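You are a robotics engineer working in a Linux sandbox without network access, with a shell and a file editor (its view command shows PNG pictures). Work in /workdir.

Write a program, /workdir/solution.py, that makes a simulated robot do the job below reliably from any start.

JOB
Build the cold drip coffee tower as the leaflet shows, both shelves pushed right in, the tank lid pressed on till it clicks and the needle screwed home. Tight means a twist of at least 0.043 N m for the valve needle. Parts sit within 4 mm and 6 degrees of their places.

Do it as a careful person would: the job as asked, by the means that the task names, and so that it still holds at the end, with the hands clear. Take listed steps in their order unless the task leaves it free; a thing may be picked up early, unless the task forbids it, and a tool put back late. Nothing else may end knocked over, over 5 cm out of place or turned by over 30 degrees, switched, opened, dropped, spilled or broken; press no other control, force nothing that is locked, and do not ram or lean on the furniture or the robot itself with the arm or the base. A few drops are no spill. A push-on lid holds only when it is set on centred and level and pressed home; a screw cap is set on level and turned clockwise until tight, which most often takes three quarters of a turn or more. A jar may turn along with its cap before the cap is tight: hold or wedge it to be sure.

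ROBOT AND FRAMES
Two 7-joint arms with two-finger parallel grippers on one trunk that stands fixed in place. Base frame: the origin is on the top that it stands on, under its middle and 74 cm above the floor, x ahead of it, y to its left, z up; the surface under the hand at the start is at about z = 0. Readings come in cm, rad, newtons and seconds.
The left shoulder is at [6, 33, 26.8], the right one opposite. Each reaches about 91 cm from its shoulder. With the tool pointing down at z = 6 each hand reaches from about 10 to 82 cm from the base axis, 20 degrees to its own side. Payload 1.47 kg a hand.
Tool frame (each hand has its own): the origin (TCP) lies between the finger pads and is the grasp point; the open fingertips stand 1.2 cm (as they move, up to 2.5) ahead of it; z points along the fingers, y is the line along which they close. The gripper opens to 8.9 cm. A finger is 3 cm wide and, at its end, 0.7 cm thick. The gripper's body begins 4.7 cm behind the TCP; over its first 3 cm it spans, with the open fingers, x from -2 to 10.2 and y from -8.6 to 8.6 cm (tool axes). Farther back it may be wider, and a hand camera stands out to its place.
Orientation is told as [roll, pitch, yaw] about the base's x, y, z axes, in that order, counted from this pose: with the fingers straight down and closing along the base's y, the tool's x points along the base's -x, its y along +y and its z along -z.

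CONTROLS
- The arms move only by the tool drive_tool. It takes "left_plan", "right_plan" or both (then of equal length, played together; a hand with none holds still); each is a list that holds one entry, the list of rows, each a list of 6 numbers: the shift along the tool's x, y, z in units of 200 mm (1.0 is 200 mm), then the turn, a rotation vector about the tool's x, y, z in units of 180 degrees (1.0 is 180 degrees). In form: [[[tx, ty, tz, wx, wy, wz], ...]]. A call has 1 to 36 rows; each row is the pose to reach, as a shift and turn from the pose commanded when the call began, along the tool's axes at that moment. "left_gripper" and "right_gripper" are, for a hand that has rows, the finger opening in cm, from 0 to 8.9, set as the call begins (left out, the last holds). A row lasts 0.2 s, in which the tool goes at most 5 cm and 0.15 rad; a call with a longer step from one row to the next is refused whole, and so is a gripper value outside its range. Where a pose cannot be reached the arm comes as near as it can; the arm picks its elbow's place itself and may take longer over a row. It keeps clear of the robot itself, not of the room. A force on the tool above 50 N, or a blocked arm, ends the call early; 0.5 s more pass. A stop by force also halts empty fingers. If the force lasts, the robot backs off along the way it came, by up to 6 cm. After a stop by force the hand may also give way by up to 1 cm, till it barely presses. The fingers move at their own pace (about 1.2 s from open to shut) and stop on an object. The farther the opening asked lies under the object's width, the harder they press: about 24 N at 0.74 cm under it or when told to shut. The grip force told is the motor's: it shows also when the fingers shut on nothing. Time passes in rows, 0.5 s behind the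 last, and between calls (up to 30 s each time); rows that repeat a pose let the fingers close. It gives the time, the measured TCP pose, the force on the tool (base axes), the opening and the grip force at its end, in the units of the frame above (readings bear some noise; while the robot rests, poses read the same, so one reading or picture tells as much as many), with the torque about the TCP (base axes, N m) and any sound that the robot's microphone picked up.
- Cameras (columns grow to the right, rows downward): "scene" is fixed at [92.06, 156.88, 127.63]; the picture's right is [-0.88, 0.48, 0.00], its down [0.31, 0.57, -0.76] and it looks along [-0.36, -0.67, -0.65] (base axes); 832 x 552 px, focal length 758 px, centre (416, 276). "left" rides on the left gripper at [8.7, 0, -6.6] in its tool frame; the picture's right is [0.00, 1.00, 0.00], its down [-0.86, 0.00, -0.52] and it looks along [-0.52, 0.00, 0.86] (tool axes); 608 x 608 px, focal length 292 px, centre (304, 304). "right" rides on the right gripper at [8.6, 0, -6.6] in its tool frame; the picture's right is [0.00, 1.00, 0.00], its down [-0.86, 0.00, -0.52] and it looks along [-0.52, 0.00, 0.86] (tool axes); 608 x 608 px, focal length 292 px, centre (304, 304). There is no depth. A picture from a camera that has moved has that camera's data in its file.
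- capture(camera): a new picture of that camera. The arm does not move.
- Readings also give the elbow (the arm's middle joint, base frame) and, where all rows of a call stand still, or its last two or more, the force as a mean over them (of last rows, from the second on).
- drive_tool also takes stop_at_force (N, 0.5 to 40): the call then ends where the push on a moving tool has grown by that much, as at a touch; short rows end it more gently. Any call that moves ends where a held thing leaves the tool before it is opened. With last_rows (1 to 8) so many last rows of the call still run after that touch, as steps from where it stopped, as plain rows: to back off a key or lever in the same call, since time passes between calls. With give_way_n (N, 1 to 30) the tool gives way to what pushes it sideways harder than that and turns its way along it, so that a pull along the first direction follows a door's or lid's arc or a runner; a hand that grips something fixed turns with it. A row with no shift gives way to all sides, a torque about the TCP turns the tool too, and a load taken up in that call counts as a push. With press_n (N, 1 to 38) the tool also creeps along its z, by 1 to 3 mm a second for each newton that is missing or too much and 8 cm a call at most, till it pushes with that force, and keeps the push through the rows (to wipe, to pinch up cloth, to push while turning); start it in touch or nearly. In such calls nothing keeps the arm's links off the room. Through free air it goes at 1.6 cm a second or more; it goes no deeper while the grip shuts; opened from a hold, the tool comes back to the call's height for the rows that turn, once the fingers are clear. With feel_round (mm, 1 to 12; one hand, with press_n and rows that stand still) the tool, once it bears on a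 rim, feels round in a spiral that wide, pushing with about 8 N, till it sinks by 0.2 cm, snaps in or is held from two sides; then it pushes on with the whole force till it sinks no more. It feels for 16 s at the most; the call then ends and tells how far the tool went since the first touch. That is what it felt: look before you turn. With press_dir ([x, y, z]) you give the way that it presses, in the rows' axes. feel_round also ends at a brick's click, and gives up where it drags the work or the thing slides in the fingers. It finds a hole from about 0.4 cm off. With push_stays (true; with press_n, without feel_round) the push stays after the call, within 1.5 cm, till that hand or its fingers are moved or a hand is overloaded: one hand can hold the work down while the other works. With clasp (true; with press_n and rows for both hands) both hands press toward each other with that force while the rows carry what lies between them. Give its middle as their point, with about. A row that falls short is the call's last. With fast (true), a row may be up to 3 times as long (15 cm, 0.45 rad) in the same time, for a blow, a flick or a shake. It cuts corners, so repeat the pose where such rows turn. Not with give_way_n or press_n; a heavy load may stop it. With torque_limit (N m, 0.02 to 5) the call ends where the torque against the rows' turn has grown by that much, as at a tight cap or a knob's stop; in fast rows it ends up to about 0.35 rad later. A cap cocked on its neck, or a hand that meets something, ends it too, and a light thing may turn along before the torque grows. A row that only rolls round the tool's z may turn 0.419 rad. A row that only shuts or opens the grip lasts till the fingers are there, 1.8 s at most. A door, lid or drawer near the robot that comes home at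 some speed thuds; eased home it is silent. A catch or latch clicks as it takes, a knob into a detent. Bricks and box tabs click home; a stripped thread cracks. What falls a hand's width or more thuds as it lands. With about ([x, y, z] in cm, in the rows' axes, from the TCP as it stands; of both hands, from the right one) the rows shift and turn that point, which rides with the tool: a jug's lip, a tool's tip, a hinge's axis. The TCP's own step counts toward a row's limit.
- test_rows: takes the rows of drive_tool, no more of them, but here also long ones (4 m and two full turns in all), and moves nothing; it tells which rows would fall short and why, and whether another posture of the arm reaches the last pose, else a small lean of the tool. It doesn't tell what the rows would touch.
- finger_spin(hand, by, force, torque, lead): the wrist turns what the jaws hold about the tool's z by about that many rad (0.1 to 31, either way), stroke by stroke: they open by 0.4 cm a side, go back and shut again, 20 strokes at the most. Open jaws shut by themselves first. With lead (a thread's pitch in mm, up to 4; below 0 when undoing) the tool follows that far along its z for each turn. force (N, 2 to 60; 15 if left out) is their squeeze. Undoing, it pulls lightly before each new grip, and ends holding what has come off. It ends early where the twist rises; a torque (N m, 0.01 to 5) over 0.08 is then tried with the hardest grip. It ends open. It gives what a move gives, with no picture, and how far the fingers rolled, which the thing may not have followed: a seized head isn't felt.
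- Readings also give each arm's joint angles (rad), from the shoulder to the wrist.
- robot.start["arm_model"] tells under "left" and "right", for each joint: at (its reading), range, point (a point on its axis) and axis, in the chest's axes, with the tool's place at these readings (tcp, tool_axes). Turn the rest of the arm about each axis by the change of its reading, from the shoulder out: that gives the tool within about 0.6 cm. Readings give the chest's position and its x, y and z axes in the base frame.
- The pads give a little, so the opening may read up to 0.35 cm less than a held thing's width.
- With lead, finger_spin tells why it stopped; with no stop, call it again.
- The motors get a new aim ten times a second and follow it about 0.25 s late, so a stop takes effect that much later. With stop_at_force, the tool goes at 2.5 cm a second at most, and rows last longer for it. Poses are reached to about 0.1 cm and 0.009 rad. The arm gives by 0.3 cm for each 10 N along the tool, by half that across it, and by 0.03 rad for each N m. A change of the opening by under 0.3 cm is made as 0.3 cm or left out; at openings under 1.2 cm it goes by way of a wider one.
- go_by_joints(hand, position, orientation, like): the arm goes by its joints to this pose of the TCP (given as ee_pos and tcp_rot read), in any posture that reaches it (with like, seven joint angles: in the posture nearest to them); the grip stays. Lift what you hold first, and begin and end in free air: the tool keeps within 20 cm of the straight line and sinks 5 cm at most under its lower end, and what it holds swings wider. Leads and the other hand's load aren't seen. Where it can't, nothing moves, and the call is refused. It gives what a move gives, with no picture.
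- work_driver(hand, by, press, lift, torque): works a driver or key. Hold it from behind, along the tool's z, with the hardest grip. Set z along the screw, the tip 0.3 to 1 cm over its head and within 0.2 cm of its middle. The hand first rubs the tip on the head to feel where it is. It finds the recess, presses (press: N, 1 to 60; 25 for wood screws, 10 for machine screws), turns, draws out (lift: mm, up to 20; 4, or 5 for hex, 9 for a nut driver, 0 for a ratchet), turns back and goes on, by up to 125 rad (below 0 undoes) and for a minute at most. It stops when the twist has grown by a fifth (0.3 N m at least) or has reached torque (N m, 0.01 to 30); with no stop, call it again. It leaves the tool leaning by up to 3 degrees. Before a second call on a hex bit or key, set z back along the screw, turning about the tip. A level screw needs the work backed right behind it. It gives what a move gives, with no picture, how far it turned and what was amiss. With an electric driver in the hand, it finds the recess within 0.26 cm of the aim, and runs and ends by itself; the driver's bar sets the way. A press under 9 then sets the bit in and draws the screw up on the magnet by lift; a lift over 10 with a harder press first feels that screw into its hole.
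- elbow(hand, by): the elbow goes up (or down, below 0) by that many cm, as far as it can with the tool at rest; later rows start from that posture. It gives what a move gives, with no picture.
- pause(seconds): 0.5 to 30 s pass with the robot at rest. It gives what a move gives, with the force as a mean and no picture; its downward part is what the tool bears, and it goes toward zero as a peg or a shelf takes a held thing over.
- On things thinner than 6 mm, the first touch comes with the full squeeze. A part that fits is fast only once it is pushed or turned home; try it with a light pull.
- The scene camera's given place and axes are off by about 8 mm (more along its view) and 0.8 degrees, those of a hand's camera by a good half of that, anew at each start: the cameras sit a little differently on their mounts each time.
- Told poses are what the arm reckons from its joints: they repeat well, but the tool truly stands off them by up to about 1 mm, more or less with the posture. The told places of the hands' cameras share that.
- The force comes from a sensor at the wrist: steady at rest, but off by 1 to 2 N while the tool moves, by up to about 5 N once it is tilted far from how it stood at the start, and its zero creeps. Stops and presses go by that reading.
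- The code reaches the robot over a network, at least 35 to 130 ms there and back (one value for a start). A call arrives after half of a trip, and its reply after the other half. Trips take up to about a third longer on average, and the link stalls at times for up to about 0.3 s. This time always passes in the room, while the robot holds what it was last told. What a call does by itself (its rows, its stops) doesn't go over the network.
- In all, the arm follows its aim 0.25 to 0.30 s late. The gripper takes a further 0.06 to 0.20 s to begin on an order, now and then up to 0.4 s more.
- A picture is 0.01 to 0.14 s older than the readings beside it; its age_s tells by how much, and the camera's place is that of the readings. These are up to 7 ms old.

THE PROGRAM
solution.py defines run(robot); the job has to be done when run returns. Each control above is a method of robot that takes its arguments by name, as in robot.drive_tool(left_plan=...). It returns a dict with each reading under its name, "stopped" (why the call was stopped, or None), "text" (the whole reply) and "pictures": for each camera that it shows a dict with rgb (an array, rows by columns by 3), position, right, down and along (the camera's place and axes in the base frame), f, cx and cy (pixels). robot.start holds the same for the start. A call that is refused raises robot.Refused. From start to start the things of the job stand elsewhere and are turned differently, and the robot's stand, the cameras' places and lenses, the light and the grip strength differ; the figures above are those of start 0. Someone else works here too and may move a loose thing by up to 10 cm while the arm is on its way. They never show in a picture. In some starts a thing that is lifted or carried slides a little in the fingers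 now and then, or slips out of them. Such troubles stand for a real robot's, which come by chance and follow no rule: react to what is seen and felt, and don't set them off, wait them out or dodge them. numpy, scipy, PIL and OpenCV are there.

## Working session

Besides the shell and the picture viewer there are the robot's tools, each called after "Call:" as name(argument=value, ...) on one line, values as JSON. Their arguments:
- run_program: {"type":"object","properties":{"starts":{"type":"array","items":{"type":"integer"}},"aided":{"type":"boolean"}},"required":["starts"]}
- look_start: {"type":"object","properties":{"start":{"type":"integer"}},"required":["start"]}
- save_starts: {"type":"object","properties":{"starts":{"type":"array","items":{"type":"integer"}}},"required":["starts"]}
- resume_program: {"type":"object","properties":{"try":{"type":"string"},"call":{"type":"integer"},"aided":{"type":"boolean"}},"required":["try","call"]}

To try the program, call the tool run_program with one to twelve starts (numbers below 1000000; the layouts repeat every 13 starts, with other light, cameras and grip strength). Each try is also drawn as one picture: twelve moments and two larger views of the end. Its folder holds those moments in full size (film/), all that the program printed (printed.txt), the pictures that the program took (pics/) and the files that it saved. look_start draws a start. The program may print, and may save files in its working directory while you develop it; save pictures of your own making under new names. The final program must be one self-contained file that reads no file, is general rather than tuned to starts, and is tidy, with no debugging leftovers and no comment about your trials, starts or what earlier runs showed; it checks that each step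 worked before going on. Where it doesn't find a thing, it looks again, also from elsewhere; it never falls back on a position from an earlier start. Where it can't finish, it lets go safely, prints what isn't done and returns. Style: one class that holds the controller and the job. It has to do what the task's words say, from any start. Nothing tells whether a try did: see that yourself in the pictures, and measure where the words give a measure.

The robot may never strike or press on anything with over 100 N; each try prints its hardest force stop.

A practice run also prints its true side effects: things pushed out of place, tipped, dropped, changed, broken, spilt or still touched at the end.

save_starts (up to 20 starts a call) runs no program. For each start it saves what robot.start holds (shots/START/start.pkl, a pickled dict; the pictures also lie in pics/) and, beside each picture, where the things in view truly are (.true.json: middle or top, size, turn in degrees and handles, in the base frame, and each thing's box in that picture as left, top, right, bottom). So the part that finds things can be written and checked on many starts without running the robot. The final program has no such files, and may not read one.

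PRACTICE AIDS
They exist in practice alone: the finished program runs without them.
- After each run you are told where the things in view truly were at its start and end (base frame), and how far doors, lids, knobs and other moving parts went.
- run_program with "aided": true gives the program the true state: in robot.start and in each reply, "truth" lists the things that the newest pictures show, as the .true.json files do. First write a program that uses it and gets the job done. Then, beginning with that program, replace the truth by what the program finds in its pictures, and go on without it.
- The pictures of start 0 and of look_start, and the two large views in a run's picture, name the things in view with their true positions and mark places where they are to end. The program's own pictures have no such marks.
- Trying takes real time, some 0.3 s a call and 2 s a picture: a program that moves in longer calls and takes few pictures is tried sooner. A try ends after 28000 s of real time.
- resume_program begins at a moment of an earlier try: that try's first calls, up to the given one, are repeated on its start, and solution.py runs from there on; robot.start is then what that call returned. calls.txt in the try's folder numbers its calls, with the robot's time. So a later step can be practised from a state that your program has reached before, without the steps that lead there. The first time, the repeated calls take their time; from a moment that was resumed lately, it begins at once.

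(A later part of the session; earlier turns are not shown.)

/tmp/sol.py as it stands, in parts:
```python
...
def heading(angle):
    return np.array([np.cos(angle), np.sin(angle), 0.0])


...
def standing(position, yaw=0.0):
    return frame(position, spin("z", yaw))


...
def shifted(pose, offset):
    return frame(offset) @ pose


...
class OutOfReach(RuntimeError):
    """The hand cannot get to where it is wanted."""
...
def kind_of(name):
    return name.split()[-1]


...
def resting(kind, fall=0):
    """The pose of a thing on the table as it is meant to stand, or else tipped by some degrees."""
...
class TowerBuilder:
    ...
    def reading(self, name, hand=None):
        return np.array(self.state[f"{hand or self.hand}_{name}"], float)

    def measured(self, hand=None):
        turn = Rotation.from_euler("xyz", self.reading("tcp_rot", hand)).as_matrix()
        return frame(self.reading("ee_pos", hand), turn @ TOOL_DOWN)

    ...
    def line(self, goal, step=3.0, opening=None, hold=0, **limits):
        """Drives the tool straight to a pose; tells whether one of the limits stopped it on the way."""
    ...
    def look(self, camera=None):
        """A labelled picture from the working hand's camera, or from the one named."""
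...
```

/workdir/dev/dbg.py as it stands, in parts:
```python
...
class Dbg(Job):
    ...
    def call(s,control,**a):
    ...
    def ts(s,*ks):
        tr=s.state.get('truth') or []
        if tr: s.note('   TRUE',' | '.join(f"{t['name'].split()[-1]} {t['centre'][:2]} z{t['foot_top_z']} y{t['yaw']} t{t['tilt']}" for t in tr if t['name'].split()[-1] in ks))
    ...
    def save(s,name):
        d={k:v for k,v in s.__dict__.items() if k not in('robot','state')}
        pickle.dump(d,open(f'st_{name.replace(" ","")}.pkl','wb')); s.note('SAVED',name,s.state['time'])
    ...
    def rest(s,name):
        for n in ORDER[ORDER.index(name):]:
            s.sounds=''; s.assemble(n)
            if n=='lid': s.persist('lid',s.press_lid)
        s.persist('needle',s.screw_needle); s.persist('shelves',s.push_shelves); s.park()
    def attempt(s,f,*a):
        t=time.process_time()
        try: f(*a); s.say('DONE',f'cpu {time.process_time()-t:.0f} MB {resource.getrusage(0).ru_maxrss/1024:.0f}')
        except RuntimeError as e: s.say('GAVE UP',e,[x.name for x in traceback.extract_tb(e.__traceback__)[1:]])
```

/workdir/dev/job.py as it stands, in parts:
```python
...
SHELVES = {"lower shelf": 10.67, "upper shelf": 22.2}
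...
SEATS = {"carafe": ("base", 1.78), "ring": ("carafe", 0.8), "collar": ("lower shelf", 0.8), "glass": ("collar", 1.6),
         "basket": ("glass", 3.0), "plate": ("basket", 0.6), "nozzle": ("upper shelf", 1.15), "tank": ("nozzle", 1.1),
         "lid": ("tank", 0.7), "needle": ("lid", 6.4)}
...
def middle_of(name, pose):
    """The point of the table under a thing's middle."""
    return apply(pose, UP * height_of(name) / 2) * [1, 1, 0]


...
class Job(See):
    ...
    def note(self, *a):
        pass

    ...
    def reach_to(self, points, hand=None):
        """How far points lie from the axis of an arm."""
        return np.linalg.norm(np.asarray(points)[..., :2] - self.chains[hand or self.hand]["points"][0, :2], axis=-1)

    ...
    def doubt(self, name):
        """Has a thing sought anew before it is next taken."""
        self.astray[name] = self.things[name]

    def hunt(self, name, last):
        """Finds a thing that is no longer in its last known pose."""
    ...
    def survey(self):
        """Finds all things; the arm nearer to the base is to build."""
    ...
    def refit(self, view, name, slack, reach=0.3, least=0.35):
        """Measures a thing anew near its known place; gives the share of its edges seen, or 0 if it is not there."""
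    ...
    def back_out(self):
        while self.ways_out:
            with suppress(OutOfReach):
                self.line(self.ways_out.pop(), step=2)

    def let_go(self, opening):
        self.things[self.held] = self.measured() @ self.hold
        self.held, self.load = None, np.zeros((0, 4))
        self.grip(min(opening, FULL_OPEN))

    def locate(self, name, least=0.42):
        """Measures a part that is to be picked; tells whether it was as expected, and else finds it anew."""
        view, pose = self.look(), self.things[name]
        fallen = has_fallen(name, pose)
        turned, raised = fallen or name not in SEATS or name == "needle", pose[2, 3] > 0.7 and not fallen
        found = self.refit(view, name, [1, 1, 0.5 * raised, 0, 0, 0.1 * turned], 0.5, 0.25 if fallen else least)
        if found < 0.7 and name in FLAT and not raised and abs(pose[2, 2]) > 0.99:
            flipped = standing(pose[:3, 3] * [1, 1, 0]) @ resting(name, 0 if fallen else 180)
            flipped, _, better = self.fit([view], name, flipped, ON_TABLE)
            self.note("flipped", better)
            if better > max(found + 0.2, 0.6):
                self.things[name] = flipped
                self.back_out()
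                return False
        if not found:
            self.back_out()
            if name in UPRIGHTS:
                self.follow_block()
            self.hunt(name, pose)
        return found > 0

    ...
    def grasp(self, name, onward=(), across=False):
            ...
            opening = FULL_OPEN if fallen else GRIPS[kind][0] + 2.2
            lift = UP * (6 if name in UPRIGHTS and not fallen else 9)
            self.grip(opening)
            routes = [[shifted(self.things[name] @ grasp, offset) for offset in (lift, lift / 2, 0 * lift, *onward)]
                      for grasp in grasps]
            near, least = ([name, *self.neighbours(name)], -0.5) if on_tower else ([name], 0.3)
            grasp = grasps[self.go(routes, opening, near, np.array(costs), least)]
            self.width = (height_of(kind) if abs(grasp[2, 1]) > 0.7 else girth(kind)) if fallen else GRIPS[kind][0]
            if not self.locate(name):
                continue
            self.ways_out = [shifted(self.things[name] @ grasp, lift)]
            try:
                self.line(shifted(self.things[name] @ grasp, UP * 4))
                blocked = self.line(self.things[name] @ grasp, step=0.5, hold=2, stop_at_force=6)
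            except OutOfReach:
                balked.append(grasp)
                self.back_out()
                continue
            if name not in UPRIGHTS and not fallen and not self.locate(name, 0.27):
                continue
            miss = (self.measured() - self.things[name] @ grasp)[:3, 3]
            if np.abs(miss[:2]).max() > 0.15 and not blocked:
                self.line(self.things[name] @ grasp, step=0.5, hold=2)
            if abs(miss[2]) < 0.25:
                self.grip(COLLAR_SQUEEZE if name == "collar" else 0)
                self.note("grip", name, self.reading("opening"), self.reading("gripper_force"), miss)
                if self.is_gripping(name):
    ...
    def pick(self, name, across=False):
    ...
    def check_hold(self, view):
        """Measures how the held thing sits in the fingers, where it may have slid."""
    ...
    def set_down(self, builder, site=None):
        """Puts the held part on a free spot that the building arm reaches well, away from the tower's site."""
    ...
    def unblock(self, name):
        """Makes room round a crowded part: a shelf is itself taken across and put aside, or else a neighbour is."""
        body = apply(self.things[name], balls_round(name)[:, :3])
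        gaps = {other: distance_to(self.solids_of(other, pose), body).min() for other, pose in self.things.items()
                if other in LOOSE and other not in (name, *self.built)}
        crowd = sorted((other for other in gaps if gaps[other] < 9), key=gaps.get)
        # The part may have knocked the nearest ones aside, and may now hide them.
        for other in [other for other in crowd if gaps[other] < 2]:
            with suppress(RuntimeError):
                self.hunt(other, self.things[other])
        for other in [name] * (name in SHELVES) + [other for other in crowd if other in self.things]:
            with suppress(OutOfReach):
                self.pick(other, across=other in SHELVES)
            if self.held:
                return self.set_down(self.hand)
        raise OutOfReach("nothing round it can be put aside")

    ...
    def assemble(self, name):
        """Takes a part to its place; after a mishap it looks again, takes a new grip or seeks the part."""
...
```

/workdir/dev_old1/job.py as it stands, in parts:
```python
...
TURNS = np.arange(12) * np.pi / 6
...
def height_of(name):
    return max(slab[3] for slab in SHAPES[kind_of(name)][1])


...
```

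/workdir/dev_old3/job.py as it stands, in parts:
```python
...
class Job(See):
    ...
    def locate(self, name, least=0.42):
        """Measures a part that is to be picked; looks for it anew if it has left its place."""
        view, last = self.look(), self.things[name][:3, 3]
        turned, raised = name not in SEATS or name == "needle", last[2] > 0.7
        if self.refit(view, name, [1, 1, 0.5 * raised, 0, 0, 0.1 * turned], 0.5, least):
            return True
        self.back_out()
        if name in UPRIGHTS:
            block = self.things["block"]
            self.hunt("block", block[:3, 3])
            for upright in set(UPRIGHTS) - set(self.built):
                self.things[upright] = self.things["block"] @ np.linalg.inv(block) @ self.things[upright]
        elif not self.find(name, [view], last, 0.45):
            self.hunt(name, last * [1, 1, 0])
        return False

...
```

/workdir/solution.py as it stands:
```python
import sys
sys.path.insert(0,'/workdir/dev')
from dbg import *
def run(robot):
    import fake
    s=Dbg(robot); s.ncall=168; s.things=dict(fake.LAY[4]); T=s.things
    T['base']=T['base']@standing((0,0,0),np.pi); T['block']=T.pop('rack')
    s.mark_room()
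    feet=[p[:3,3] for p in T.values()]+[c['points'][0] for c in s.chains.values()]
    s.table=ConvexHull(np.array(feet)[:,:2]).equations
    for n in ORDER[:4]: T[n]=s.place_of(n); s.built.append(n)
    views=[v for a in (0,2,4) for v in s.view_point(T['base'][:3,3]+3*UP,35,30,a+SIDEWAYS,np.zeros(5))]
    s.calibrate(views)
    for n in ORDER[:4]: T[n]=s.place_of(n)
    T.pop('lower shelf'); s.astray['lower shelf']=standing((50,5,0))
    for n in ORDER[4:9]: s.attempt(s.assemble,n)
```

```bash
cd /workdir && python3 - <<'EOF'
p='dev/job.py'; s=open(p).read()
def rep(a,b):
    global s
    assert s.count(a)==1,(s.count(a),a); s=s.replace(a,b)
rep('''0.5, 0.25 if fallen else least)''','''0.5, least)''')
rep('''            if not self.locate(name):
                continue
''','''            rough = fallen or across
            if not self.locate(name, 0.25 if rough else 0.42):
                continue
''')
rep('''not fallen and not self.locate(name, 0.27)''','''not rough and not self.locate(name, 0.27)''')
rep('''        # The part may have knocked the nearest ones aside, and may now hide them.
''','''        # The nearest ones may have been knocked aside or hidden by the part, and may settle once it is gone.
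''')
rep('''                self.hunt(other, self.things[other])
''','''                self.hunt(other, self.things[other])
                self.doubt(other)
''')
open(p,'w').write(s)
EOF
cat > dev/crowd.py <<'EOF'
import sys
sys.path.insert(0,'/workdir/dev')
from dbg import *
class C(Dbg):
    def finish(s,name):
        if name in SHELVES and abs(s.hold[1,0])<.8: raise OutOfReach('it needs another grip')
        s.check_hold(s.look()); s.set_down(s.hand)
    stack=slide=finish
    def is_placed(s,name): return False
    def check_seat(s,name): s.refit(s.look(),name,[.5,.5,0,0,0,.1]); s.ts(kind_of(name))
    def say(s,*a): s.note(*a)
    def unblock(s,name): s.note('UNBLOCK',name); Dbg.unblock(s,name)
    def recover(s,name):
        try: Job.assemble(s,name); s.built.pop(); s.note('RECOVERED',name); return True
        except RuntimeError as e:
            s.note('UNRECOVERED',name,e); s.back_out()
            if s.held: s.let_go(8.9)
def run(robot):
    s=C(robot); s.attempt(go,s)
def go(s):
    s.survey(); s.save('surveyed'); rng=np.random.default_rng(int(abs(s.things['base'][0,3])*1000)+5)
    shelf=min(SHELVES,key=lambda n:abs(s.reach_to(s.things[n][:3,3])-40))
    s.built=['base']; lost=set()
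    for name in (shelf,'needle',shelf,'needle',shelf):
        if name in lost: continue
        others=[n for n in SEATS if n in s.things and n not in lost and n!='needle' and 28<s.reach_to(s.things[n][:3,3])<58]
        if not others: break
        on=str(rng.choice(others)); spot=s.things[on][:3,3]*[1,1,0]+rng.uniform(2.5,6.5)*heading(rng.uniform(0,6.3))
        try:
            s.pick(name); h=height_of(on)+rng.uniform(2,4); rest=resting(kind_of(name)); rest=shifted(rest,-middle_of(name,rest))
            s.go([[standing(spot+h*UP,y)@rest@np.linalg.inv(s.hold)] for y in rng.uniform(0,6.3)+TURNS[::3]],FULL_OPEN,least=.5)
            w=float(s.reading('opening')); s.astray[name]=s.measured()@s.hold; s.held=None; s.load=np.zeros((0,4))
            s.line(shifted(s.aim,.5*heading(rng.uniform(0,6.3))+UP),step=1.,opening=min(8.9,w+3))
            s.call('pause',seconds=2); s.note('DROP',name,'by',on,spot,s.things[on])
        except RuntimeError as e:
            s.note('ERR',name,e); s.back_out()
            if s.held: s.set_down(s.hand)
            continue
        for n in (name,on):
            if not s.recover(n): lost.add(n)
EOF
cp dev/crowd.py solution.py
```

```text
(no output)
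```

Call:
run_program(starts=[17,18,20,21,24], aided=true)

```text
start 17: the program ran to its end; ended at 903 s after 531 calls; force stops 0; side effects: none; picture: runs/085_start17/film.png
truly, at the start (base frame, cm): slate base middle [36.2, 22.2, 1.3], turned -105.0 degrees; slotted upright middle [20.9, -0.3, 12.8], turned 29.0 degrees; slotted shelf middle [46.8, -0.9, 0.5], turned 128.0 degrees; slotted upright middle [25.7, 2.4, 12.8], turned 29.0 degrees; slotted shelf middle [11.7, -18.4, 0.5], turned -84.0 degrees; coffee carafe middle [65.1, 24.2, 3.6], turned 122.0 degrees; funnel ring middle [60.4, 30.9, 0.9], turned 132.0 degrees; rubber collar middle [60.0, 16.5, 0.9], turned 101.0 degrees; brew glass middle [48.7, 37.1, 3.1], turned -32.0 degrees; coffee basket middle [51.5, 28.0, 2.0], turned 41.0 degrees; shower plate middle [55.1, 6.1, 1.2], turned -46.0 degrees; drip nozzle middle [72.7, 40.1, 1.2], turned -119.0 degrees; water tank middle [57.4, 42.7, 3.6], turned 177.0 degrees; tank lid middle [75.8, 29.8, 0.8], turned 19.0 degrees; valve needle middle [32.8, -11.1, 0.8], turned -137.0 degrees; parts block middle [25.7, 2.4, 2.3], turned 29.0 degrees
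truly, at the end (base frame, cm): slate base middle [36.2, 22.2, 1.3], turned -105.0 degrees; slotted upright middle [20.9, -0.3, 12.8], turned 29.0 degrees; slotted shelf middle [47.1, -0.4, 0.5], turned 131.0 degrees; slotted upright middle [25.7, 2.4, 12.8], turned 29.0 degrees; slotted shelf middle [53.8, 51.9, 0.5], turned 180.0 degrees; coffee carafe middle [39.6, 43.2, 3.6], turned 123.0 degrees; funnel ring middle [32.7, -12.9, 0.9], turned 132.0 degrees; rubber collar middle [60.7, 15.3, 0.9], turned 97.0 degrees; brew glass middle [48.7, 37.0, 3.1], turned -32.0 degrees; coffee basket middle [64.2, 32.7, 2.0], turned 42.0 degrees; shower plate middle [55.1, 6.1, 1.2], turned -46.0 degrees; drip nozzle middle [72.7, 40.1, 1.2], turned -119.0 degrees; water tank middle [57.3, 39.7, 3.6], turned 177.0 degrees; tank lid middle [75.8, 29.8, 0.8], turned 19.0 degrees; valve needle middle [55.7, 29.0, 0.8], turned -149.0 degrees; leaflet middle [38.9, 64.6, 13.3], turned 34.0 degrees

start 18: the program ran to its end; ended at 4482 s after 2941 calls; force stops 0; side effects: none; picture: runs/085_start18/film.png
truly, at the start (base frame, cm): slate base middle [37.0, 19.4, 1.3], turned 48.0 degrees; slotted upright middle [8.2, 7.1, 12.8], turned 15.0 degrees; slotted shelf middle [42.5, 0.4, 0.5], turned 120.0 degrees; slotted upright middle [13.5, 8.5, 12.8], turned 15.0 degrees; slotted shelf middle [25.7, -11.2, 0.5], turned -133.0 degrees; coffee carafe middle [51.1, 35.5, 3.6], turned 137.0 degrees; funnel ring middle [48.4, 12.4, 0.9], turned -51.0 degrees; rubber collar middle [22.4, 27.2, 0.9], turned 14.0 degrees; brew glass middle [60.2, 14.7, 3.1], turned 30.0 degrees; coffee basket middle [61.1, 27.8, 2.0], turned -34.0 degrees; shower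 plate middle [71.8, 24.5, 1.2], turned -67.0 degrees; drip nozzle middle [52.2, 24.6, 1.2], turned -46.0 degrees; water tank middle [55.7, 49.6, 3.6], turned -139.0 degrees; tank lid middle [73.6, 36.5, 0.8], turned 77.0 degrees; valve needle middle [16.6, -5.2, 0.8], turned 116.0 degrees; leaflet middle [43.2, 63.6, 13.3], turned 43.0 degrees
truly, at the end (base frame, cm): slate base middle [37.0, 19.4, 1.3], turned 48.0 degrees; slotted upright middle [8.2, 7.1, 12.8], turned 15.0 degrees; slotted shelf middle [50.9, 4.0, 0.5], turned -119.0 degrees; slotted upright middle [13.5, 8.5, 12.8], turned 15.0 degrees; slotted shelf middle [25.7, -11.2, 0.5], turned -133.0 degrees; coffee carafe middle [51.1, 35.5, 3.6], turned 137.0 degrees; funnel ring middle [54.5, 19.5, 0.9], turned -49.0 degrees; rubber collar middle [22.4, 27.2, 0.9], turned 14.0 degrees; brew glass middle [40.4, 37.1, 3.1], turned 30.0 degrees; coffee basket middle [61.1, 27.8, 2.0], turned -34.0 degrees; shower plate middle [71.8, 24.5, 1.2], turned -67.0 degrees; drip nozzle middle [40.4, -1.6, 1.2], turned -106.0 degrees; water tank middle [54.4, 47.6, 3.6], turned -139.0 degrees; tank lid middle [73.6, 36.5, 0.8], turned 77.0 degrees; valve needle middle [57.6, 13.1, 4.3], turned -36.0 degrees; parts block middle [13.5, 8.5, 2.3], turned 15.0 degrees

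start 20: the program ran to its end; ended at 1286 s after 713 calls; force stops 0; side effects: none; picture: runs/085_start20/film.png
truly, at the start (base frame, cm): slate base middle [40.4, 22.4, 1.3], turned 47.0 degrees; slotted upright middle [7.8, 8.4, 12.8], turned 48.0 degrees; slotted shelf middle [43.2, 1.7, 0.5], turned -44.0 degrees; slotted upright middle [11.5, 12.5, 12.8], turned 48.0 degrees; slotted shelf middle [20.4, -10.5, 0.5], turned 111.0 degrees; coffee carafe middle [41.6, 40.8, 3.6], turned 85.0 degrees; funnel ring middle [55.9, 4.9, 0.9], turned -69.0 degrees; rubber collar middle [54.3, 29.7, 0.9], turned 6.0 degrees; brew glass middle [53.9, 15.5, 3.1], turned -81.0 degrees; coffee basket middle [63.1, 12.9, 2.0], turned -34.0 degrees; shower plate middle [64.9, 22.2, 1.2], turned -143.0 degrees; drip nozzle middle [49.3, 52.3, 1.2], turned -149.0 degrees; water tank middle [57.0, 49.2, 3.6], turned 45.0 degrees; tank lid middle [58.1, 39.0, 0.8], turned -38.0 degrees; valve needle middle [30.5, 34.5, 0.8], turned -70.0 degrees; leaflet middle [28.6, 59.7, 13.3], turned 42.0 degrees
truly, at the end (base frame, cm): slate base middle [40.4, 22.4, 1.3], turned 47.0 degrees; slotted upright middle [7.8, 8.4, 12.8], turned 48.0 degrees; slotted shelf middle [43.2, 1.7, 0.5], turned -44.0 degrees; slotted upright middle [11.5, 12.5, 12.8], turned 48.0 degrees; slotted shelf middle [28.6, -10.0, 0.5], turned -60.0 degrees; coffee carafe middle [32.7, 40.1, 3.6], turned 89.0 degrees; funnel ring middle [55.9, 4.9, 0.9], turned -69.0 degrees; rubber collar middle [54.3, 29.7, 0.9], turned 6.0 degrees; brew glass middle [53.9, 15.5, 3.1], turned -81.0 degrees; coffee basket middle [63.1, 12.9, 2.0], turned -34.0 degrees; shower plate middle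 [64.9, 22.2, 1.2], turned -143.0 degrees; drip nozzle middle [26.4, 8.4, 1.2], turned 153.0 degrees; water tank middle [55.2, 48.7, 3.7], turned 37.0 degrees; tank lid middle [50.9, 39.8, 0.8], turned -154.0 degrees; valve needle middle [26.5, 42.9, 0.8], turned 130.0 degrees; parts block middle [11.5, 12.5, 2.3], turned 48.0 degrees

start 21: the program ran to its end; ended at 1245 s after 786 calls; force stops 0; side effects: none; picture: runs/085_start21/film.png
truly, at the start (base frame, cm): slate base middle [38.4, 19.3, 1.3], turned 42.0 degrees; slotted upright middle [8.7, 7.5, 12.8], turned 10.0 degrees; slotted shelf middle [44.6, -0.9, 0.5], turned -136.0 degrees; slotted upright middle [14.1, 8.4, 12.8], turned 10.0 degrees; slotted shelf middle [28.1, -10.1, 0.5], turned 118.0 degrees; coffee carafe middle [75.9, 27.0, 3.6], turned 174.0 degrees; funnel ring middle [53.3, 15.1, 0.9], turned 168.0 degrees; rubber collar middle [45.6, 47.3, 0.9], turned 12.0 degrees; brew glass middle [62.7, 17.8, 3.1], turned -140.0 degrees; coffee basket middle [63.3, 38.8, 2.0], turned 169.0 degrees; shower plate middle [72.7, 47.2, 1.2], turned 43.0 degrees; drip nozzle middle [63.3, 54.8, 1.2], turned -154.0 degrees; water tank middle [52.7, 36.8, 3.6], turned -149.0 degrees; tank lid middle [82.2, 39.4, 0.8], turned 154.0 degrees; valve needle middle [36.8, 35.4, 0.8], turned -25.0 degrees; leaflet middle [33.8, 58.3, 13.3], turned 44.0 degrees
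truly, at the end (base frame, cm): slate base middle [38.4, 19.3, 1.3], turned 42.0 degrees; slotted upright middle [8.7, 7.5, 12.8], turned 10.0 degrees; slotted shelf middle [44.6, -0.9, 0.5], turned -136.0 degrees; slotted upright middle [14.1, 8.4, 12.8], turned 10.0 degrees; slotted shelf middle [38.4, 35.2, 0.5], turned 0.0 degrees; coffee carafe middle [75.9, 27.0, 3.6], turned 174.0 degrees; funnel ring middle [27.8, -8.7, 0.9], turned 107.0 degrees; rubber collar middle [45.6, 47.3, 0.9], turned 12.0 degrees; brew glass middle [62.7, 17.8, 3.1], turned -140.0 degrees; coffee basket middle [55.8, 47.3, 2.0], turned 159.0 degrees; shower plate middle [74.0, 47.7, 1.2], turned 39.0 degrees; drip nozzle middle [63.3, 54.8, 1.2], turned -154.0 degrees; water tank middle [52.5, 36.7, 3.6], turned -156.0 degrees; tank lid middle [82.2, 39.4, 0.8], turned 154.0 degrees; valve needle middle [51.8, 36.3, 5.8], turned 136.0 degrees; parts block middle [14.1, 8.4, 2.3], turned 10.0 degrees

start 24: the program ran to its end; ended at 1041 s after 580 calls; force stops 0; side effects: none; picture: runs/085_start24/film.png
truly, at the start (base frame, cm): slate base middle [42.7, 25.9, 1.3], turned 28.0 degrees; slotted upright middle [21.1, 6.5, 12.8], turned 53.0 degrees; slotted shelf middle [46.0, 5.6, 0.5], turned 55.0 degrees; slotted upright middle [24.5, 10.9, 12.8], turned 53.0 degrees; slotted shelf middle [32.1, -6.4, 0.5], turned -58.0 degrees; coffee carafe middle [43.5, 54.7, 3.6], turned -103.0 degrees; funnel ring middle [55.9, 17.2, 0.9], turned 85.0 degrees; rubber collar middle [64.1, 29.1, 0.9], turned -46.0 degrees; brew glass middle [34.0, 40.6, 3.1], turned -136.0 degrees; coffee basket middle [47.4, 45.0, 2.0], turned 146.0 degrees; shower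 plate middle [55.4, 36.5, 1.2], turned 31.0 degrees; drip nozzle middle [58.5, 47.4, 1.2], turned -81.0 degrees; water tank middle [69.7, 57.6, 3.6], turned -50.0 degrees; tank lid middle [75.6, 52.5, 0.8], turned 133.0 degrees; valve needle middle [28.0, 35.4, 0.8], turned 77.0 degrees; leaflet middle [24.4, 65.1, 13.3], turned 55.0 degrees
truly, at the end (base frame, cm): slate base middle [42.7, 25.9, 1.3], turned 28.0 degrees; slotted upright middle [21.1, 6.5, 12.8], turned 53.0 degrees; slotted shelf middle [44.3, 4.0, 0.5], turned 60.0 degrees; slotted upright middle [24.5, 10.9, 12.8], turned 53.0 degrees; slotted shelf middle [32.1, -6.4, 0.5], turned -58.0 degrees; coffee carafe middle [43.5, 54.9, 3.6], turned -103.0 degrees; funnel ring middle [55.9, 17.2, 0.9], turned 85.0 degrees; rubber collar middle [64.1, 29.1, 0.9], turned -46.0 degrees; brew glass middle [35.7, 46.8, 3.1], turned -128.0 degrees; coffee basket middle [52.9, 32.0, 2.0], turned -145.0 degrees; shower plate middle [56.7, 36.3, 1.2], turned 16.0 degrees; drip nozzle middle [58.5, 47.4, 1.2], turned -81.0 degrees; water tank middle [69.7, 57.6, 3.6], turned -50.0 degrees; tank lid middle [75.6, 52.5, 0.8], turned 133.0 degrees; valve needle middle [51.4, 54.5, 0.8], turned -19.0 degrees; leaflet middle [24.4, 65.1, 13.3], turned 55.0 degrees
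```

```bash
cd /workdir; cp dev/built_082.py solution.py; for n in 17 18 20 21 24; do echo "== $n"; grep -E "DROP|RECOVERED|UNBLOCK|ERR|: |LOST|!!|BUG|Trace" runs/085_start$n/log.txt | cut -c1-130 | awk '{k=$0; sub(/^#[0-9]+ /,"",k); if(k==p){c++}else{if(c)print "   (x" c+1 ")"; c=0; print}; p=k}' | head -50; done
```

```text
== 17
#59 ERR upper shelf there is no room for the hand
#85 DROP needle by ring [55.85 29.2   0.  ] [60.50 30.88 0.00 y0.0 t0.0]
#93 needle: there is no room for the hand
   (x4)
#99 UNBLOCK needle
#141 needle: there is no room for the hand
   (x2)
#149 UNBLOCK needle
#203 needle: there is no room for the hand
   (x3)
#208 UNBLOCK needle
#224 needle: there is no room for the hand
   (x2)
#231 UNBLOCK needle
#273 RECOVERED needle
#290 RECOVERED ring
#305 DROP upper shelf by collar [53.26 17.41  0.  ] [57.23 15.21 0.00 y0.0 t0.0]
#318 upper shelf: there is no room for the hand
   (x4)
#324 UNBLOCK upper shelf
#390 RECOVERED upper shelf
#412 RECOVERED collar
#432 DROP needle by ring [ 34.82 -16.26   0.  ] [32.76 -12.74 0.00 y-0.0 t0.0]
#456 RECOVERED needle
#473 RECOVERED ring
#491 DROP upper shelf by tank [51.87 40.61  0.  ] [57.39 42.76 0.00 y0.0 t0.0]
#515 RECOVERED upper shelf
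#531 RECOVERED tank
== 18
#60 DROP upper shelf by glass [65.85 14.08  0.  ] [60.21 14.72 0.00 y0.0 t0.0]
#69 upper shelf: there is no room for the hand
   (x4)
#75 UNBLOCK upper shelf
#135 RECOVERED upper shelf
#158 RECOVERED glass
#176 DROP needle by tank [62.12 48.93  0.  ] [55.74 49.55 0.00 y0.0 t0.0]
#203 RECOVERED needle
#223 RECOVERED tank
#237 DROP upper shelf by ring [49.32 15.85  0.  ] [48.40 12.34 0.00 y0.0 t0.0]
#268 upper shelf: there is no room for the hand
   (x4)
#274 UNBLOCK upper shelf
#455 upper shelf: there is no room for the hand
   (x2)
#486 UNBLOCK upper shelf
#503 upper shelf: there is no room for the hand
   (x3)
#508 UNBLOCK upper shelf
#601 upper shelf: it could not be gripped
   (x5)
#939 UNRECOVERED upper shelf the upper shelf is not in its place
#940 ring: no free posture reaches there
   (x4)
#948 UNBLOCK ring
#948 ring: nothing round it can be put aside
#949 ring: no free posture reaches there
#984 RECOVERED ring
#999 DROP needle by ring [57.89 17.72  0.  ] [54.51 19.36 0.00 y0.0 t0.0]
#1123 needle: the needle is nowhere to be seen
   (x5)
#1987 needle: it could not be gripped
   (x2)
#2282 needle: the needle is nowhere to be seen
   (x5)
#2923 UNRECOVERED needle the needle is not in its place
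#2941 RECOVERED ring
== 20
#59 DROP lower shelf by carafe [43.35 44.22  0.  ] [41.56 40.83 0.00 y0.0 t0.0]
#66 lower shelf: there is no room for the hand
   (x4)
#72 UNBLOCK lower shelf
#133 RECOVERED lower shelf
#158 RECOVERED carafe
#184 DROP needle by lid [53.37 40.07  0.  ] [58.07 39.01 0.00 y0.0 t0.0]
#223 RECOVERED needle
#243 RECOVERED lid
#258 DROP lower shelf by lid [47.32 45.24  0.  ] [50.94 39.92 0.00 y-120.0 t0.0]
#266 lower shelf: there is no room for the hand
   (x4)
#271 UNBLOCK lower shelf
#376 RECOVERED lower shelf
#426 RECOVERED lid
#442 DROP needle by carafe [37.54 41.37  0.  ] [40.44 43.35 0.00 y-0.2 t0.0]
#452 needle: there is no room for the hand
   (x4)
#458 UNBLOCK needle
#474 needle: there is no room for the hand
   (x2)
#485 UNBLOCK needle
#500 needle: there is no room for the hand
   (x3)
#505 UNBLOCK needle
#521 needle: there is no room for the hand
   (x2)
#532 UNBLOCK needle
#547 needle: there is no room for the hand
   (x3)
#552 UNBLOCK needle
#568 needle: there is no room for the hand
#568 UNRECOVERED needle the needle is not in its place
#584 RECOVERED carafe
#600 DROP lower shelf by nozzle [48.15 55.87  0.  ] [50.26 53.30 -0.14 y80.1 t1.3]
#613 lower shelf: there is no room for the hand
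   (x4)
#619 UNBLOCK lower shelf
#687 RECOVERED lower shelf
#713 RECOVERED nozzle
== 21
#60 DROP upper shelf by basket [63.45 41.49  0.  ] [63.21 38.87 0.00 y0.0 t0.0]
#88 RECOVERED upper shelf
#115 RECOVERED basket
#129 DROP needle by tank [56.62 34.6   0.  ] [52.66 36.98 0.00 y0.0 t0.0]
#176 needle: the needle is nowhere to be seen
   (x3)
#339 needle: there is no room for the hand
   (x3)
#345 UNBLOCK needle
#345 needle: nothing round it can be put aside
#346 needle: there is no room for the hand
   (x2)
#372 UNBLOCK needle
#372 needle: nothing round it can be put aside
#373 needle: there is no room for the hand
   (x3)
#378 UNBLOCK needle
#378 needle: nothing round it can be put aside
#379 needle: there is no room for the hand
   (x2)
#416 UNBLOCK needle
#416 needle: nothing round it can be put aside
#417 needle: there is no room for the hand
   (x2)
#421 UNRECOVERED needle the needle is not in its place
#438 RECOVERED tank
#449 ERR upper shelf there is no room for the hand
#466 DROP upper shelf by ring [46.82 15.06  0.  ] [53.30 15.23 0.00 y0.0 t0.0]
#485 upper shelf: there is no room for the hand
   (x4)
#491 UNBLOCK upper shelf
#602 upper shelf: there is no room for the hand
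#710 upper shelf: it could not be gripped
#747 upper shelf: it does not sit in the fingers as it should
#769 RECOVERED upper shelf
#786 RECOVERED ring
== 24
#56 DROP lower shelf by glass [32.66 43.03  0.  ] [34.00 40.54 0.00 y0.0 t0.0]
#72 LOST lower shelf [37.49 45.77 8.54 y131.1 t0.1]
#73 lower shelf: it slipped out of the fingers
#108 RECOVERED lower shelf
#125 RECOVERED glass
#139 DROP needle by plate [56.49 31.84  0.  ] [55.36 36.36 0.00 y0.0 t0.0]
#162 RECOVERED needle
#188 RECOVERED plate
#202 DROP lower shelf by basket [53.   46.48  0.  ] [47.27 44.80 0.00 y0.0 t0.0]
#215 lower shelf: there is no room for the hand
   (x4)
#221 UNBLOCK lower shelf
#286 LOST lower shelf [43.21 4.72 8.08 y-177.1 t0.0]
#287 lower shelf: it slipped out of the fingers
#311 RECOVERED lower shelf
#334 RECOVERED basket
#354 DROP needle by glass [32.94 43.47  0.  ] [35.59 46.90 0.00 y-0.1 t0.0]
#380 RECOVERED needle
#397 RECOVERED glass
#415 DROP lower shelf by glass [39.71 45.61  0.  ] [35.66 46.65 0.00 y0.4 t0.0]
#428 lower shelf: there is no room for the hand
   (x4)
#434 UNBLOCK lower shelf
#553 RECOVERED lower shelf
#580 RECOVERED glass
```

```bash
cd /workdir && awk '{n=substr($1,2)+0} n>=237 && n<=680' runs/085_start18/log.txt | cut -c1-150 | grep -v "no room" | head -90; echo; echo ==20; awk '{n=substr($1,2)+0} n>=442 && n<=570' runs/085_start20/log.txt | cut -c1-150 | grep -v "no room" | head -40
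```

```text
#237 DROP upper shelf by ring [49.32 15.85  0.  ] [48.40 12.34 0.00 y0.0 t0.0]
#241 recognise upper shelf 0.41
#244 recognise upper shelf 0.24
#247 recognise upper shelf 0.37
#250 recognise upper shelf 0.29
#253 recognise upper shelf 0.33
#256 recognise upper shelf 0.26
#259 recognise upper shelf 0.33
#262 recognise upper shelf 0.16
#264 recognise upper shelf 0.44
#267 recognise upper shelf 0.17
#267 hunted upper shelf [49.00 16.23 0.00 y-128.2 t0.0]
#267    TRUE shelf [47.8, 17.0] z[1.6, 3.9] y-128.0 t6 | shelf [25.7, -11.2] z[0.0, 1.0] y-133.0 t0
#274 UNBLOCK upper shelf
#278 recognise ring 0.18 0.15 0.19
#281 recognise ring 0.22 0.21 0.18
#286 recognise ring 0.21 0.26 0.17
#289 recognise ring 0.27 0.29 0.17
#293 recognise ring 0.17 0.16 0.13
#298 recognise ring 0.21 0.25 0.21
#304 recognise ring 0.23 0.19 0.21
#307 recognise ring 0.19 0.13 0.13
#310 recognise ring 0.22 0.22 0.25
#313 recognise ring 0.18 0.21 0.14
#317 recognise ring 0.26 0.23 0.18
#323 recognise ring 0.25 0.18 0.18
#327 recognise ring 0.14 0.11 0.21
#330 recognise ring 0.16 0.13 0.08
#334 perched ring 0.21 0.11 0.05 0.06 0.00 0.03 0.06 0.05 0.03 0.03 0.00 0.01 0.24
#340 recognise ring 0.25 0.25 0.19
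#345 recognise ring 0.31 0.23 0.18
#345 hunted ring [9.12 30.84 0.00 y0.0 t0.0]
#345    TRUE ring [48.5, 12.4] z[0.0, 1.7] y-51.0 t0
#350 recognise nozzle 0.67 0.43 0.43
#353 recognise nozzle 0.72 0.37 0.35
#358 perched nozzle 0.49 0.28 0.19 0.17 0.49 0.27 0.19 0.17 0.13 0.23 0.22 0.21 0.49
#358 hunted nozzle [52.24 24.55 0.00 y0.0 t0.0]
#358    TRUE nozzle [52.2, 24.6] z[0.0, 2.3] y-46.0 t0
#364 recognise ring 0.24 0.20 0.25
#364 recognise ring 0.25 0.24 0.24
#368 recognise ring 0.26 0.26 0.19
#372 recognise ring 0.22 0.15 0.14
#374 recognise ring 0.21 0.20 0.12
#378 recognise ring 0.24 0.14 0.11
#386 recognise ring 0.22 0.22 0.15
#400 recognise ring 0.26 0.14 0.21
#411 recognise ring 0.23 0.26 0.16
#418 recognise ring 0.23 0.16 0.13
#421 recognise ring 0.29 0.24 0.20
#427 recognise ring 0.29 0.15 0.21
#427 hunted ring [8.91 30.76 0.00 y0.0 t0.0]
#427    TRUE ring [48.5, 12.4] z[0.0, 1.7] y-51.0 t0
#433 recognise nozzle 0.64 0.37 0.40
#436 recognise nozzle 0.61 0.36 0.32
#440 perched nozzle 0.47 0.20 0.12 0.10 0.48 0.20 0.10 0.09 0.18 0.29 0.14 0.15 0.46
#440 hunted nozzle [52.22 24.58 0.00 y-0.0 t0.0]
#440    TRUE nozzle [52.2, 24.6] z[0.0, 2.3] y-46.0 t0
#443 refit nozzle 0.54 [-0.05 -0.    0.  ] [52.17 24.58 0.00 y-0.0 t0.0]
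#443 flipped 0.29
#446 refit nozzle 0.37 [-0.01  0.1   0.  ] [52.17 24.67 0.00 y-0.0 t0.0]
#446 flipped 0.16
#447 grip nozzle 5.15 27.6 [-0.04 -0.04  0.07]
#458 recognise upper shelf 0.26
#461 recognise upper shelf 0.26
#464 recognise upper shelf 0.34
#467 recognise upper shelf 0.29
#470 recognise upper shelf 0.33
#474 recognise upper shelf 0.19
#477 recognise upper shelf 0.44
#480 recognise upper shelf 0.25
#482 recognise upper shelf 0.47
#485 recognise upper shelf 0.26
#485 hunted upper shelf [47.96 14.93 0.00 y-134.0 t0.0]
#485    TRUE shelf [46.9, 16.3] z[1.7, 3.7] y-134.0 t6 | shelf [25.7, -11.2] z[0.0, 1.0] y-133.0 t0
#486 UNBLOCK upper shelf
#490 refit glass 0.84 [0.15 0.13 0.  ] [58.11 16.02 0.00 y0.1 t0.0]
#493 refit glass 0.59 [ 0.1  -0.14  0.  ] [58.20 15.88 0.00 y0.1 t0.0]
#494 grip glass 5.0 27.5 [-0.13  0.14  0.06]
#508 UNBLOCK upper shelf
#512 refit upper shelf 0.29 [ 0.02 -0.4   0.  ] [47.98 14.53 0.00 y-133.5 t0.0]
#515 grip upper shelf 6.05 26.7 [-0.04 -0.03  0.  ]
#526 refit upper shelf 0.97 [ 0.58 -0.01  0.  ] [51.52 5.41 0.00 y-118.2 t0.0]
#529 refit upper shelf 0.57 [ 0.04 -0.05  0.  ] [51.56 5.36 0.00 y-118.7 t0.0]
#529 missed upper shelf [-0.06 -0.04  1.38] 5.0
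#534 recognise upper shelf 0.91
#537 recognise upper shelf 0.90
#537 hunted upper shelf [51.58 5.44 0.00 y-118.5 t0.0]
#537    TRUE shelf [50.2, 6.2] z[0.0, 1.0] y-118.0 t0 | shelf [25.7, -11.2] z[0.0, 1.0] y-133.0 t0
#541 refit upper shelf 0.88 [0.02 0.06 0.  ] [51.60 5.50 0.00 y-118.5 t0.0]
#544 refit upper shelf 0.80 [ 0.11 -0.11  0.  ] [51.70 5.39 0.00 y-118.6 t0.0]

==20
#442 DROP needle by carafe [37.54 41.37  0.  ] [40.44 43.35 0.00 y-0.2 t0.0]
#445 recognise needle 0.35
#451 recognise needle 0.51
#451 hunted needle [29.69 45.58 0.21 y40.3 t81.9]
#451    TRUE needle [26.5, 42.9] z[-1.0, 2.6] y130.0 t82
#458 UNBLOCK needle
#462 refit carafe 0.88 [-0.04  0.31  0.  ] [40.40 43.67 0.00 y-0.2 t0.0]
#465 refit carafe 0.67 [-0.    0.01  0.  ] [40.40 43.67 0.00 y-0.2 t0.0]
#466 grip carafe 5.68 27.7 [ 0.02 -0.02  0.02]
#478 recognise needle 0.49
#484 recognise needle 0.47
#484 hunted needle [29.69 45.50 0.21 y40.2 t81.9]
#484    TRUE needle [26.5, 42.9] z[-1.0, 2.6] y130.0 t82
#485 UNBLOCK needle
#488 refit carafe 0.80 [ 0.   -0.05  0.  ] [40.43 43.33 0.00 y0.0 t0.0]
#491 refit carafe 0.65 [ 0.07 -0.04  0.  ] [40.50 43.30 0.00 y0.0 t0.0]
#492 grip carafe 5.8 26.8 [-0.05  0.   -0.  ]
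#505 UNBLOCK needle
#509 refit carafe 0.89 [0.   0.08 0.  ] [40.43 43.47 0.00 y0.0 t0.0]
#512 refit carafe 0.64 [-0.01 -0.04  0.  ] [40.42 43.43 0.00 y0.0 t0.0]
#513 grip carafe 5.8 27.3 [-0.01  0.   -0.02]
#525 recognise needle 0.55
#531 recognise needle 0.55
#531 hunted needle [29.71 45.52 0.21 y40.2 t81.9]
#531    TRUE needle [26.5, 42.9] z[-1.0, 2.6] y130.0 t82
#532 UNBLOCK needle
#535 refit carafe 0.84 [ 0.06 -0.05  0.  ] [40.49 43.34 0.00 y0.0 t0.0]
#538 refit carafe 0.69 [-0.02  0.04  0.  ] [40.47 43.38 0.00 y0.0 t0.0]
#539 grip carafe 5.8 28.0 [-0.02 -0.05 -0.03]
#552 UNBLOCK needle
#556 refit carafe 0.91 [0.03 0.02 0.  ] [40.46 43.40 0.00 y0.0 t0.0]
#559 refit carafe 0.67 [-0.04  0.02  0.  ] [40.42 43.42 0.00 y0.0 t0.0]
#560 grip carafe 5.8 27.7 [ 0.03 -0.   -0.01]
#568 UNRECOVERED needle the needle is not in its place
```

```bash
cd /workdir && awk '{n=substr($1,2)+0} n>=85 && n<=260' runs/085_start17/log.txt | cut -c1-150 | grep -E "UNBL|grip|hunted|TRUE|missed" | head -40; echo ==21; awk '{n=substr($1,2)+0} n>=466 && n<=770' runs/085_start21/log.txt | cut -c1-150 | grep -E "UNBL|grip|hunted|TRUE|missed|refit|hold" | head -70
```

```text
#92 hunted needle [61.47 21.78 0.21 y-57.8 t81.9]
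#92    TRUE needle [59.2, 25.3] z[-1.4, 3.0] y29.0 t82
#99 UNBLOCK needle
#106 hunted ring [60.46 30.89 0.00 y0.0 t0.0]
#106    TRUE ring [60.4, 30.9] z[0.0, 1.7] y132.0 t0
#117 hunted carafe [65.08 24.14 0.00 y0.0 t0.0]
#117    TRUE carafe [65.1, 24.2] z[0.0, 7.2] y122.0 t0
#123 hunted ring [60.43 30.83 0.00 y0.0 t0.0]
#123    TRUE ring [60.4, 30.9] z[0.0, 1.7] y132.0 t0
#131 grip ring 5.81 27.7 [-0.02 -0.   -0.02]
#148 hunted needle [61.34 21.64 0.21 y-57.2 t81.9]
#148    TRUE needle [59.1, 25.2] z[-1.5, 3.0] y28.0 t82
#149 UNBLOCK needle
#165 hunted carafe [65.14 24.24 0.00 y0.0 t0.0]
#165    TRUE carafe [65.1, 24.2] z[0.0, 7.2] y122.0 t0
#187 hunted carafe [65.13 24.19 0.00 y0.0 t0.0]
#187    TRUE carafe [65.1, 24.2] z[0.0, 7.2] y122.0 t0
#194 grip carafe 5.71 27.6 [ 0.   -0.02  0.05]
#208 UNBLOCK needle
#216 grip collar 3.92 11.2 [0.04 0.01 0.05]
#230 hunted needle [61.42 21.72 0.21 y-57.4 t81.9]
#230    TRUE needle [59.1, 25.2] z[-1.5, 3.0] y28.0 t82
#231 UNBLOCK needle
#239 grip basket 5.32 27.4 [0.03 0.04 0.03]
#256 hunted needle [61.39 21.75 0.21 y-57.4 t81.9]
#256    TRUE needle [59.1, 25.2] z[-1.5, 3.0] y28.0 t82
==21
#484 hunted upper shelf [46.80 14.69 0.00 y163.2 t0.0]
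#484    TRUE shelf [44.6, -0.9] z[0.0, 1.0] y-136.0 t0 | shelf [47.4, 16.5] z[1.6, 4.2] y161.0 t5
#491 UNBLOCK upper shelf
#528 hunted ring [53.30 15.14 0.03 y102.8 t0.8]
#528    TRUE ring [53.3, 15.1] z[0.0, 1.7] y168.0 t0
#552 hunted ring [53.30 15.17 -0.00 y102.9 t0.7]
#552    TRUE ring [53.3, 15.1] z[0.0, 1.7] y168.0 t0
#555 refit ring 0.68 [ 0.02 -0.02  0.  ] [53.32 15.15 -0.00 y102.9 t0.7]
#558 refit ring 0.64 [0.02 0.   0.  ] [53.33 15.15 -0.00 y102.9 t0.7]
#558 missed ring [ 0.03 -0.01  1.82] 7.99
#585 hunted ring [53.31 15.14 0.00 y0.0 t0.0]
#585    TRUE ring [53.3, 15.1] z[0.0, 1.7] y168.0 t0
#589 refit ring 0.69 [0.01 0.02 0.  ] [53.32 15.16 0.00 y0.0 t0.0]
#592 refit ring 0.63 [ 0.06 -0.02  0.  ] [53.38 15.14 0.00 y0.0 t0.0]
#593 grip ring 5.76 27.7 [-0.08  0.03 -0.01]
#620 hunted upper shelf [36.77 8.93 0.00 y71.7 t0.0]
#620    TRUE shelf [44.6, -0.9] z[0.0, 1.0] y-136.0 t0 | shelf [38.7, 8.5] z[-0.8, 5.4] y68.0 t18
#624 refit upper shelf 0.34 [-0.55  0.24  0.  ] [36.22 9.17 0.00 y72.4 t0.0]
#638 hunted upper shelf [37.12 9.13 0.00 y68.7 t0.0]
#638    TRUE shelf [44.6, -0.9] z[0.0, 1.0] y-136.0 t0 | shelf [38.7, 8.5] z[-0.8, 5.4] y68.0 t18
#642 refit upper shelf 0.35 [-0.31  0.16  0.  ] [36.80 9.29 0.00 y69.3 t0.0]
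#656 hunted upper shelf [37.44 8.99 0.00 y71.1 t0.0]
#656    TRUE shelf [44.6, -0.9] z[0.0, 1.0] y-136.0 t0 | shelf [38.7, 8.5] z[-0.8, 5.4] y68.0 t18
#660 refit upper shelf 0.32 [-0.32  0.23  0.  ] [37.13 9.23 0.00 y68.9 t0.0]
#674 hunted upper shelf [37.42 9.07 0.00 y70.2 t0.0]
#674    TRUE shelf [44.6, -0.9] z[0.0, 1.0] y-136.0 t0 | shelf [38.7, 8.5] z[-0.8, 5.4] y68.0 t18
#678 refit upper shelf 0.29 [-0.26  0.18  0.  ] [37.16 9.25 0.00 y68.4 t0.0]
#692 hunted upper shelf [37.44 9.05 0.00 y69.9 t0.0]
#692    TRUE shelf [44.6, -0.9] z[0.0, 1.0] y-136.0 t0 | shelf [38.7, 8.5] z[-0.8, 5.4] y68.0 t18
#696 refit upper shelf 0.34 [-0.36  0.22  0.  ] [37.08 9.27 0.00 y68.6 t0.0]
#710 hunted upper shelf [37.40 9.00 0.00 y69.7 t0.0]
#710    TRUE shelf [44.6, -0.9] z[0.0, 1.0] y-136.0 t0 | shelf [38.7, 8.5] z[-0.8, 5.4] y68.0 t18
#710 upper shelf: it could not be gripped
#716 refit upper shelf 0.45 [-0.56  0.13  0.  ] [36.84 9.13 0.00 y70.9 t0.0]
#719 refit upper shelf 0.38 [-0.03 -0.12  0.  ] [36.81 9.01 0.00 y71.6 t0.0]
#719 missed upper shelf [0.12 0.01 2.5 ] 5.0
#736 hunted upper shelf [37.30 9.19 0.00 y67.1 t0.0]
#736    TRUE shelf [44.6, -0.9] z[0.0, 1.0] y-136.0 t0 | shelf [38.7, 8.4] z[-1.2, 5.5] y67.0 t22
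#740 refit upper shelf 0.44 [-0.08  0.22  0.  ] [37.22 9.41 0.00 y66.4 t0.0]
#743 refit upper shelf 0.32 [-0.14  0.01  0.  ] [37.08 9.42 0.00 y67.7 t0.0]
#744 grip upper shelf 2.88 27.7 [ 0.13 -0.14 -0.01]
#747    TRUE shelf [44.6, -0.9] z[0.0, 1.0] y-136.0 t0 | shelf [38.8, 8.7] z[8.1, 14.5] y63.0 t23
#747 hold upper shelf 0.11 [ 0.1   0.01 -0.  ] [-0.15 -0.   -0.06]
#747 hold upper shelf 0.19 [ 0.14 -0.   -0.12] [-0.    3.56  0.09]
#756 refit upper shelf 0.95 [0.17 0.22 0.  ] [38.50 37.08 0.00 y-1.9 t0.0]
#759 refit upper shelf 0.73 [-0.02 -0.08  0.  ] [38.48 37.00 0.00 y-1.8 t0.0]
#760 grip upper shelf 2.81 28.0 [0.   0.08 0.02]
#763    TRUE shelf [44.6, -0.9] z[0.0, 1.0] y-136.0 t0 | shelf [38.4, 35.4] z[9.0, 10.0] y-2.0 t0
#763 hold upper shelf 0.72 [-0.    0.01  0.  ] [-0.15  0.04 -0.14]
#763 hold upper shelf 0.86 [-0.11 -0.    0.09] [ 0.   -0.1   0.05]
#769 refit upper shelf 0.96 [0.08 0.04 0.  ] [38.42 36.90 0.00 y-0.2 t0.0]
#769    TRUE shelf [44.6, -0.9] z[0.0, 1.0] y-136.0 t0 | shelf [38.4, 35.2] z[0.0, 1.0] y0.0 t0
```

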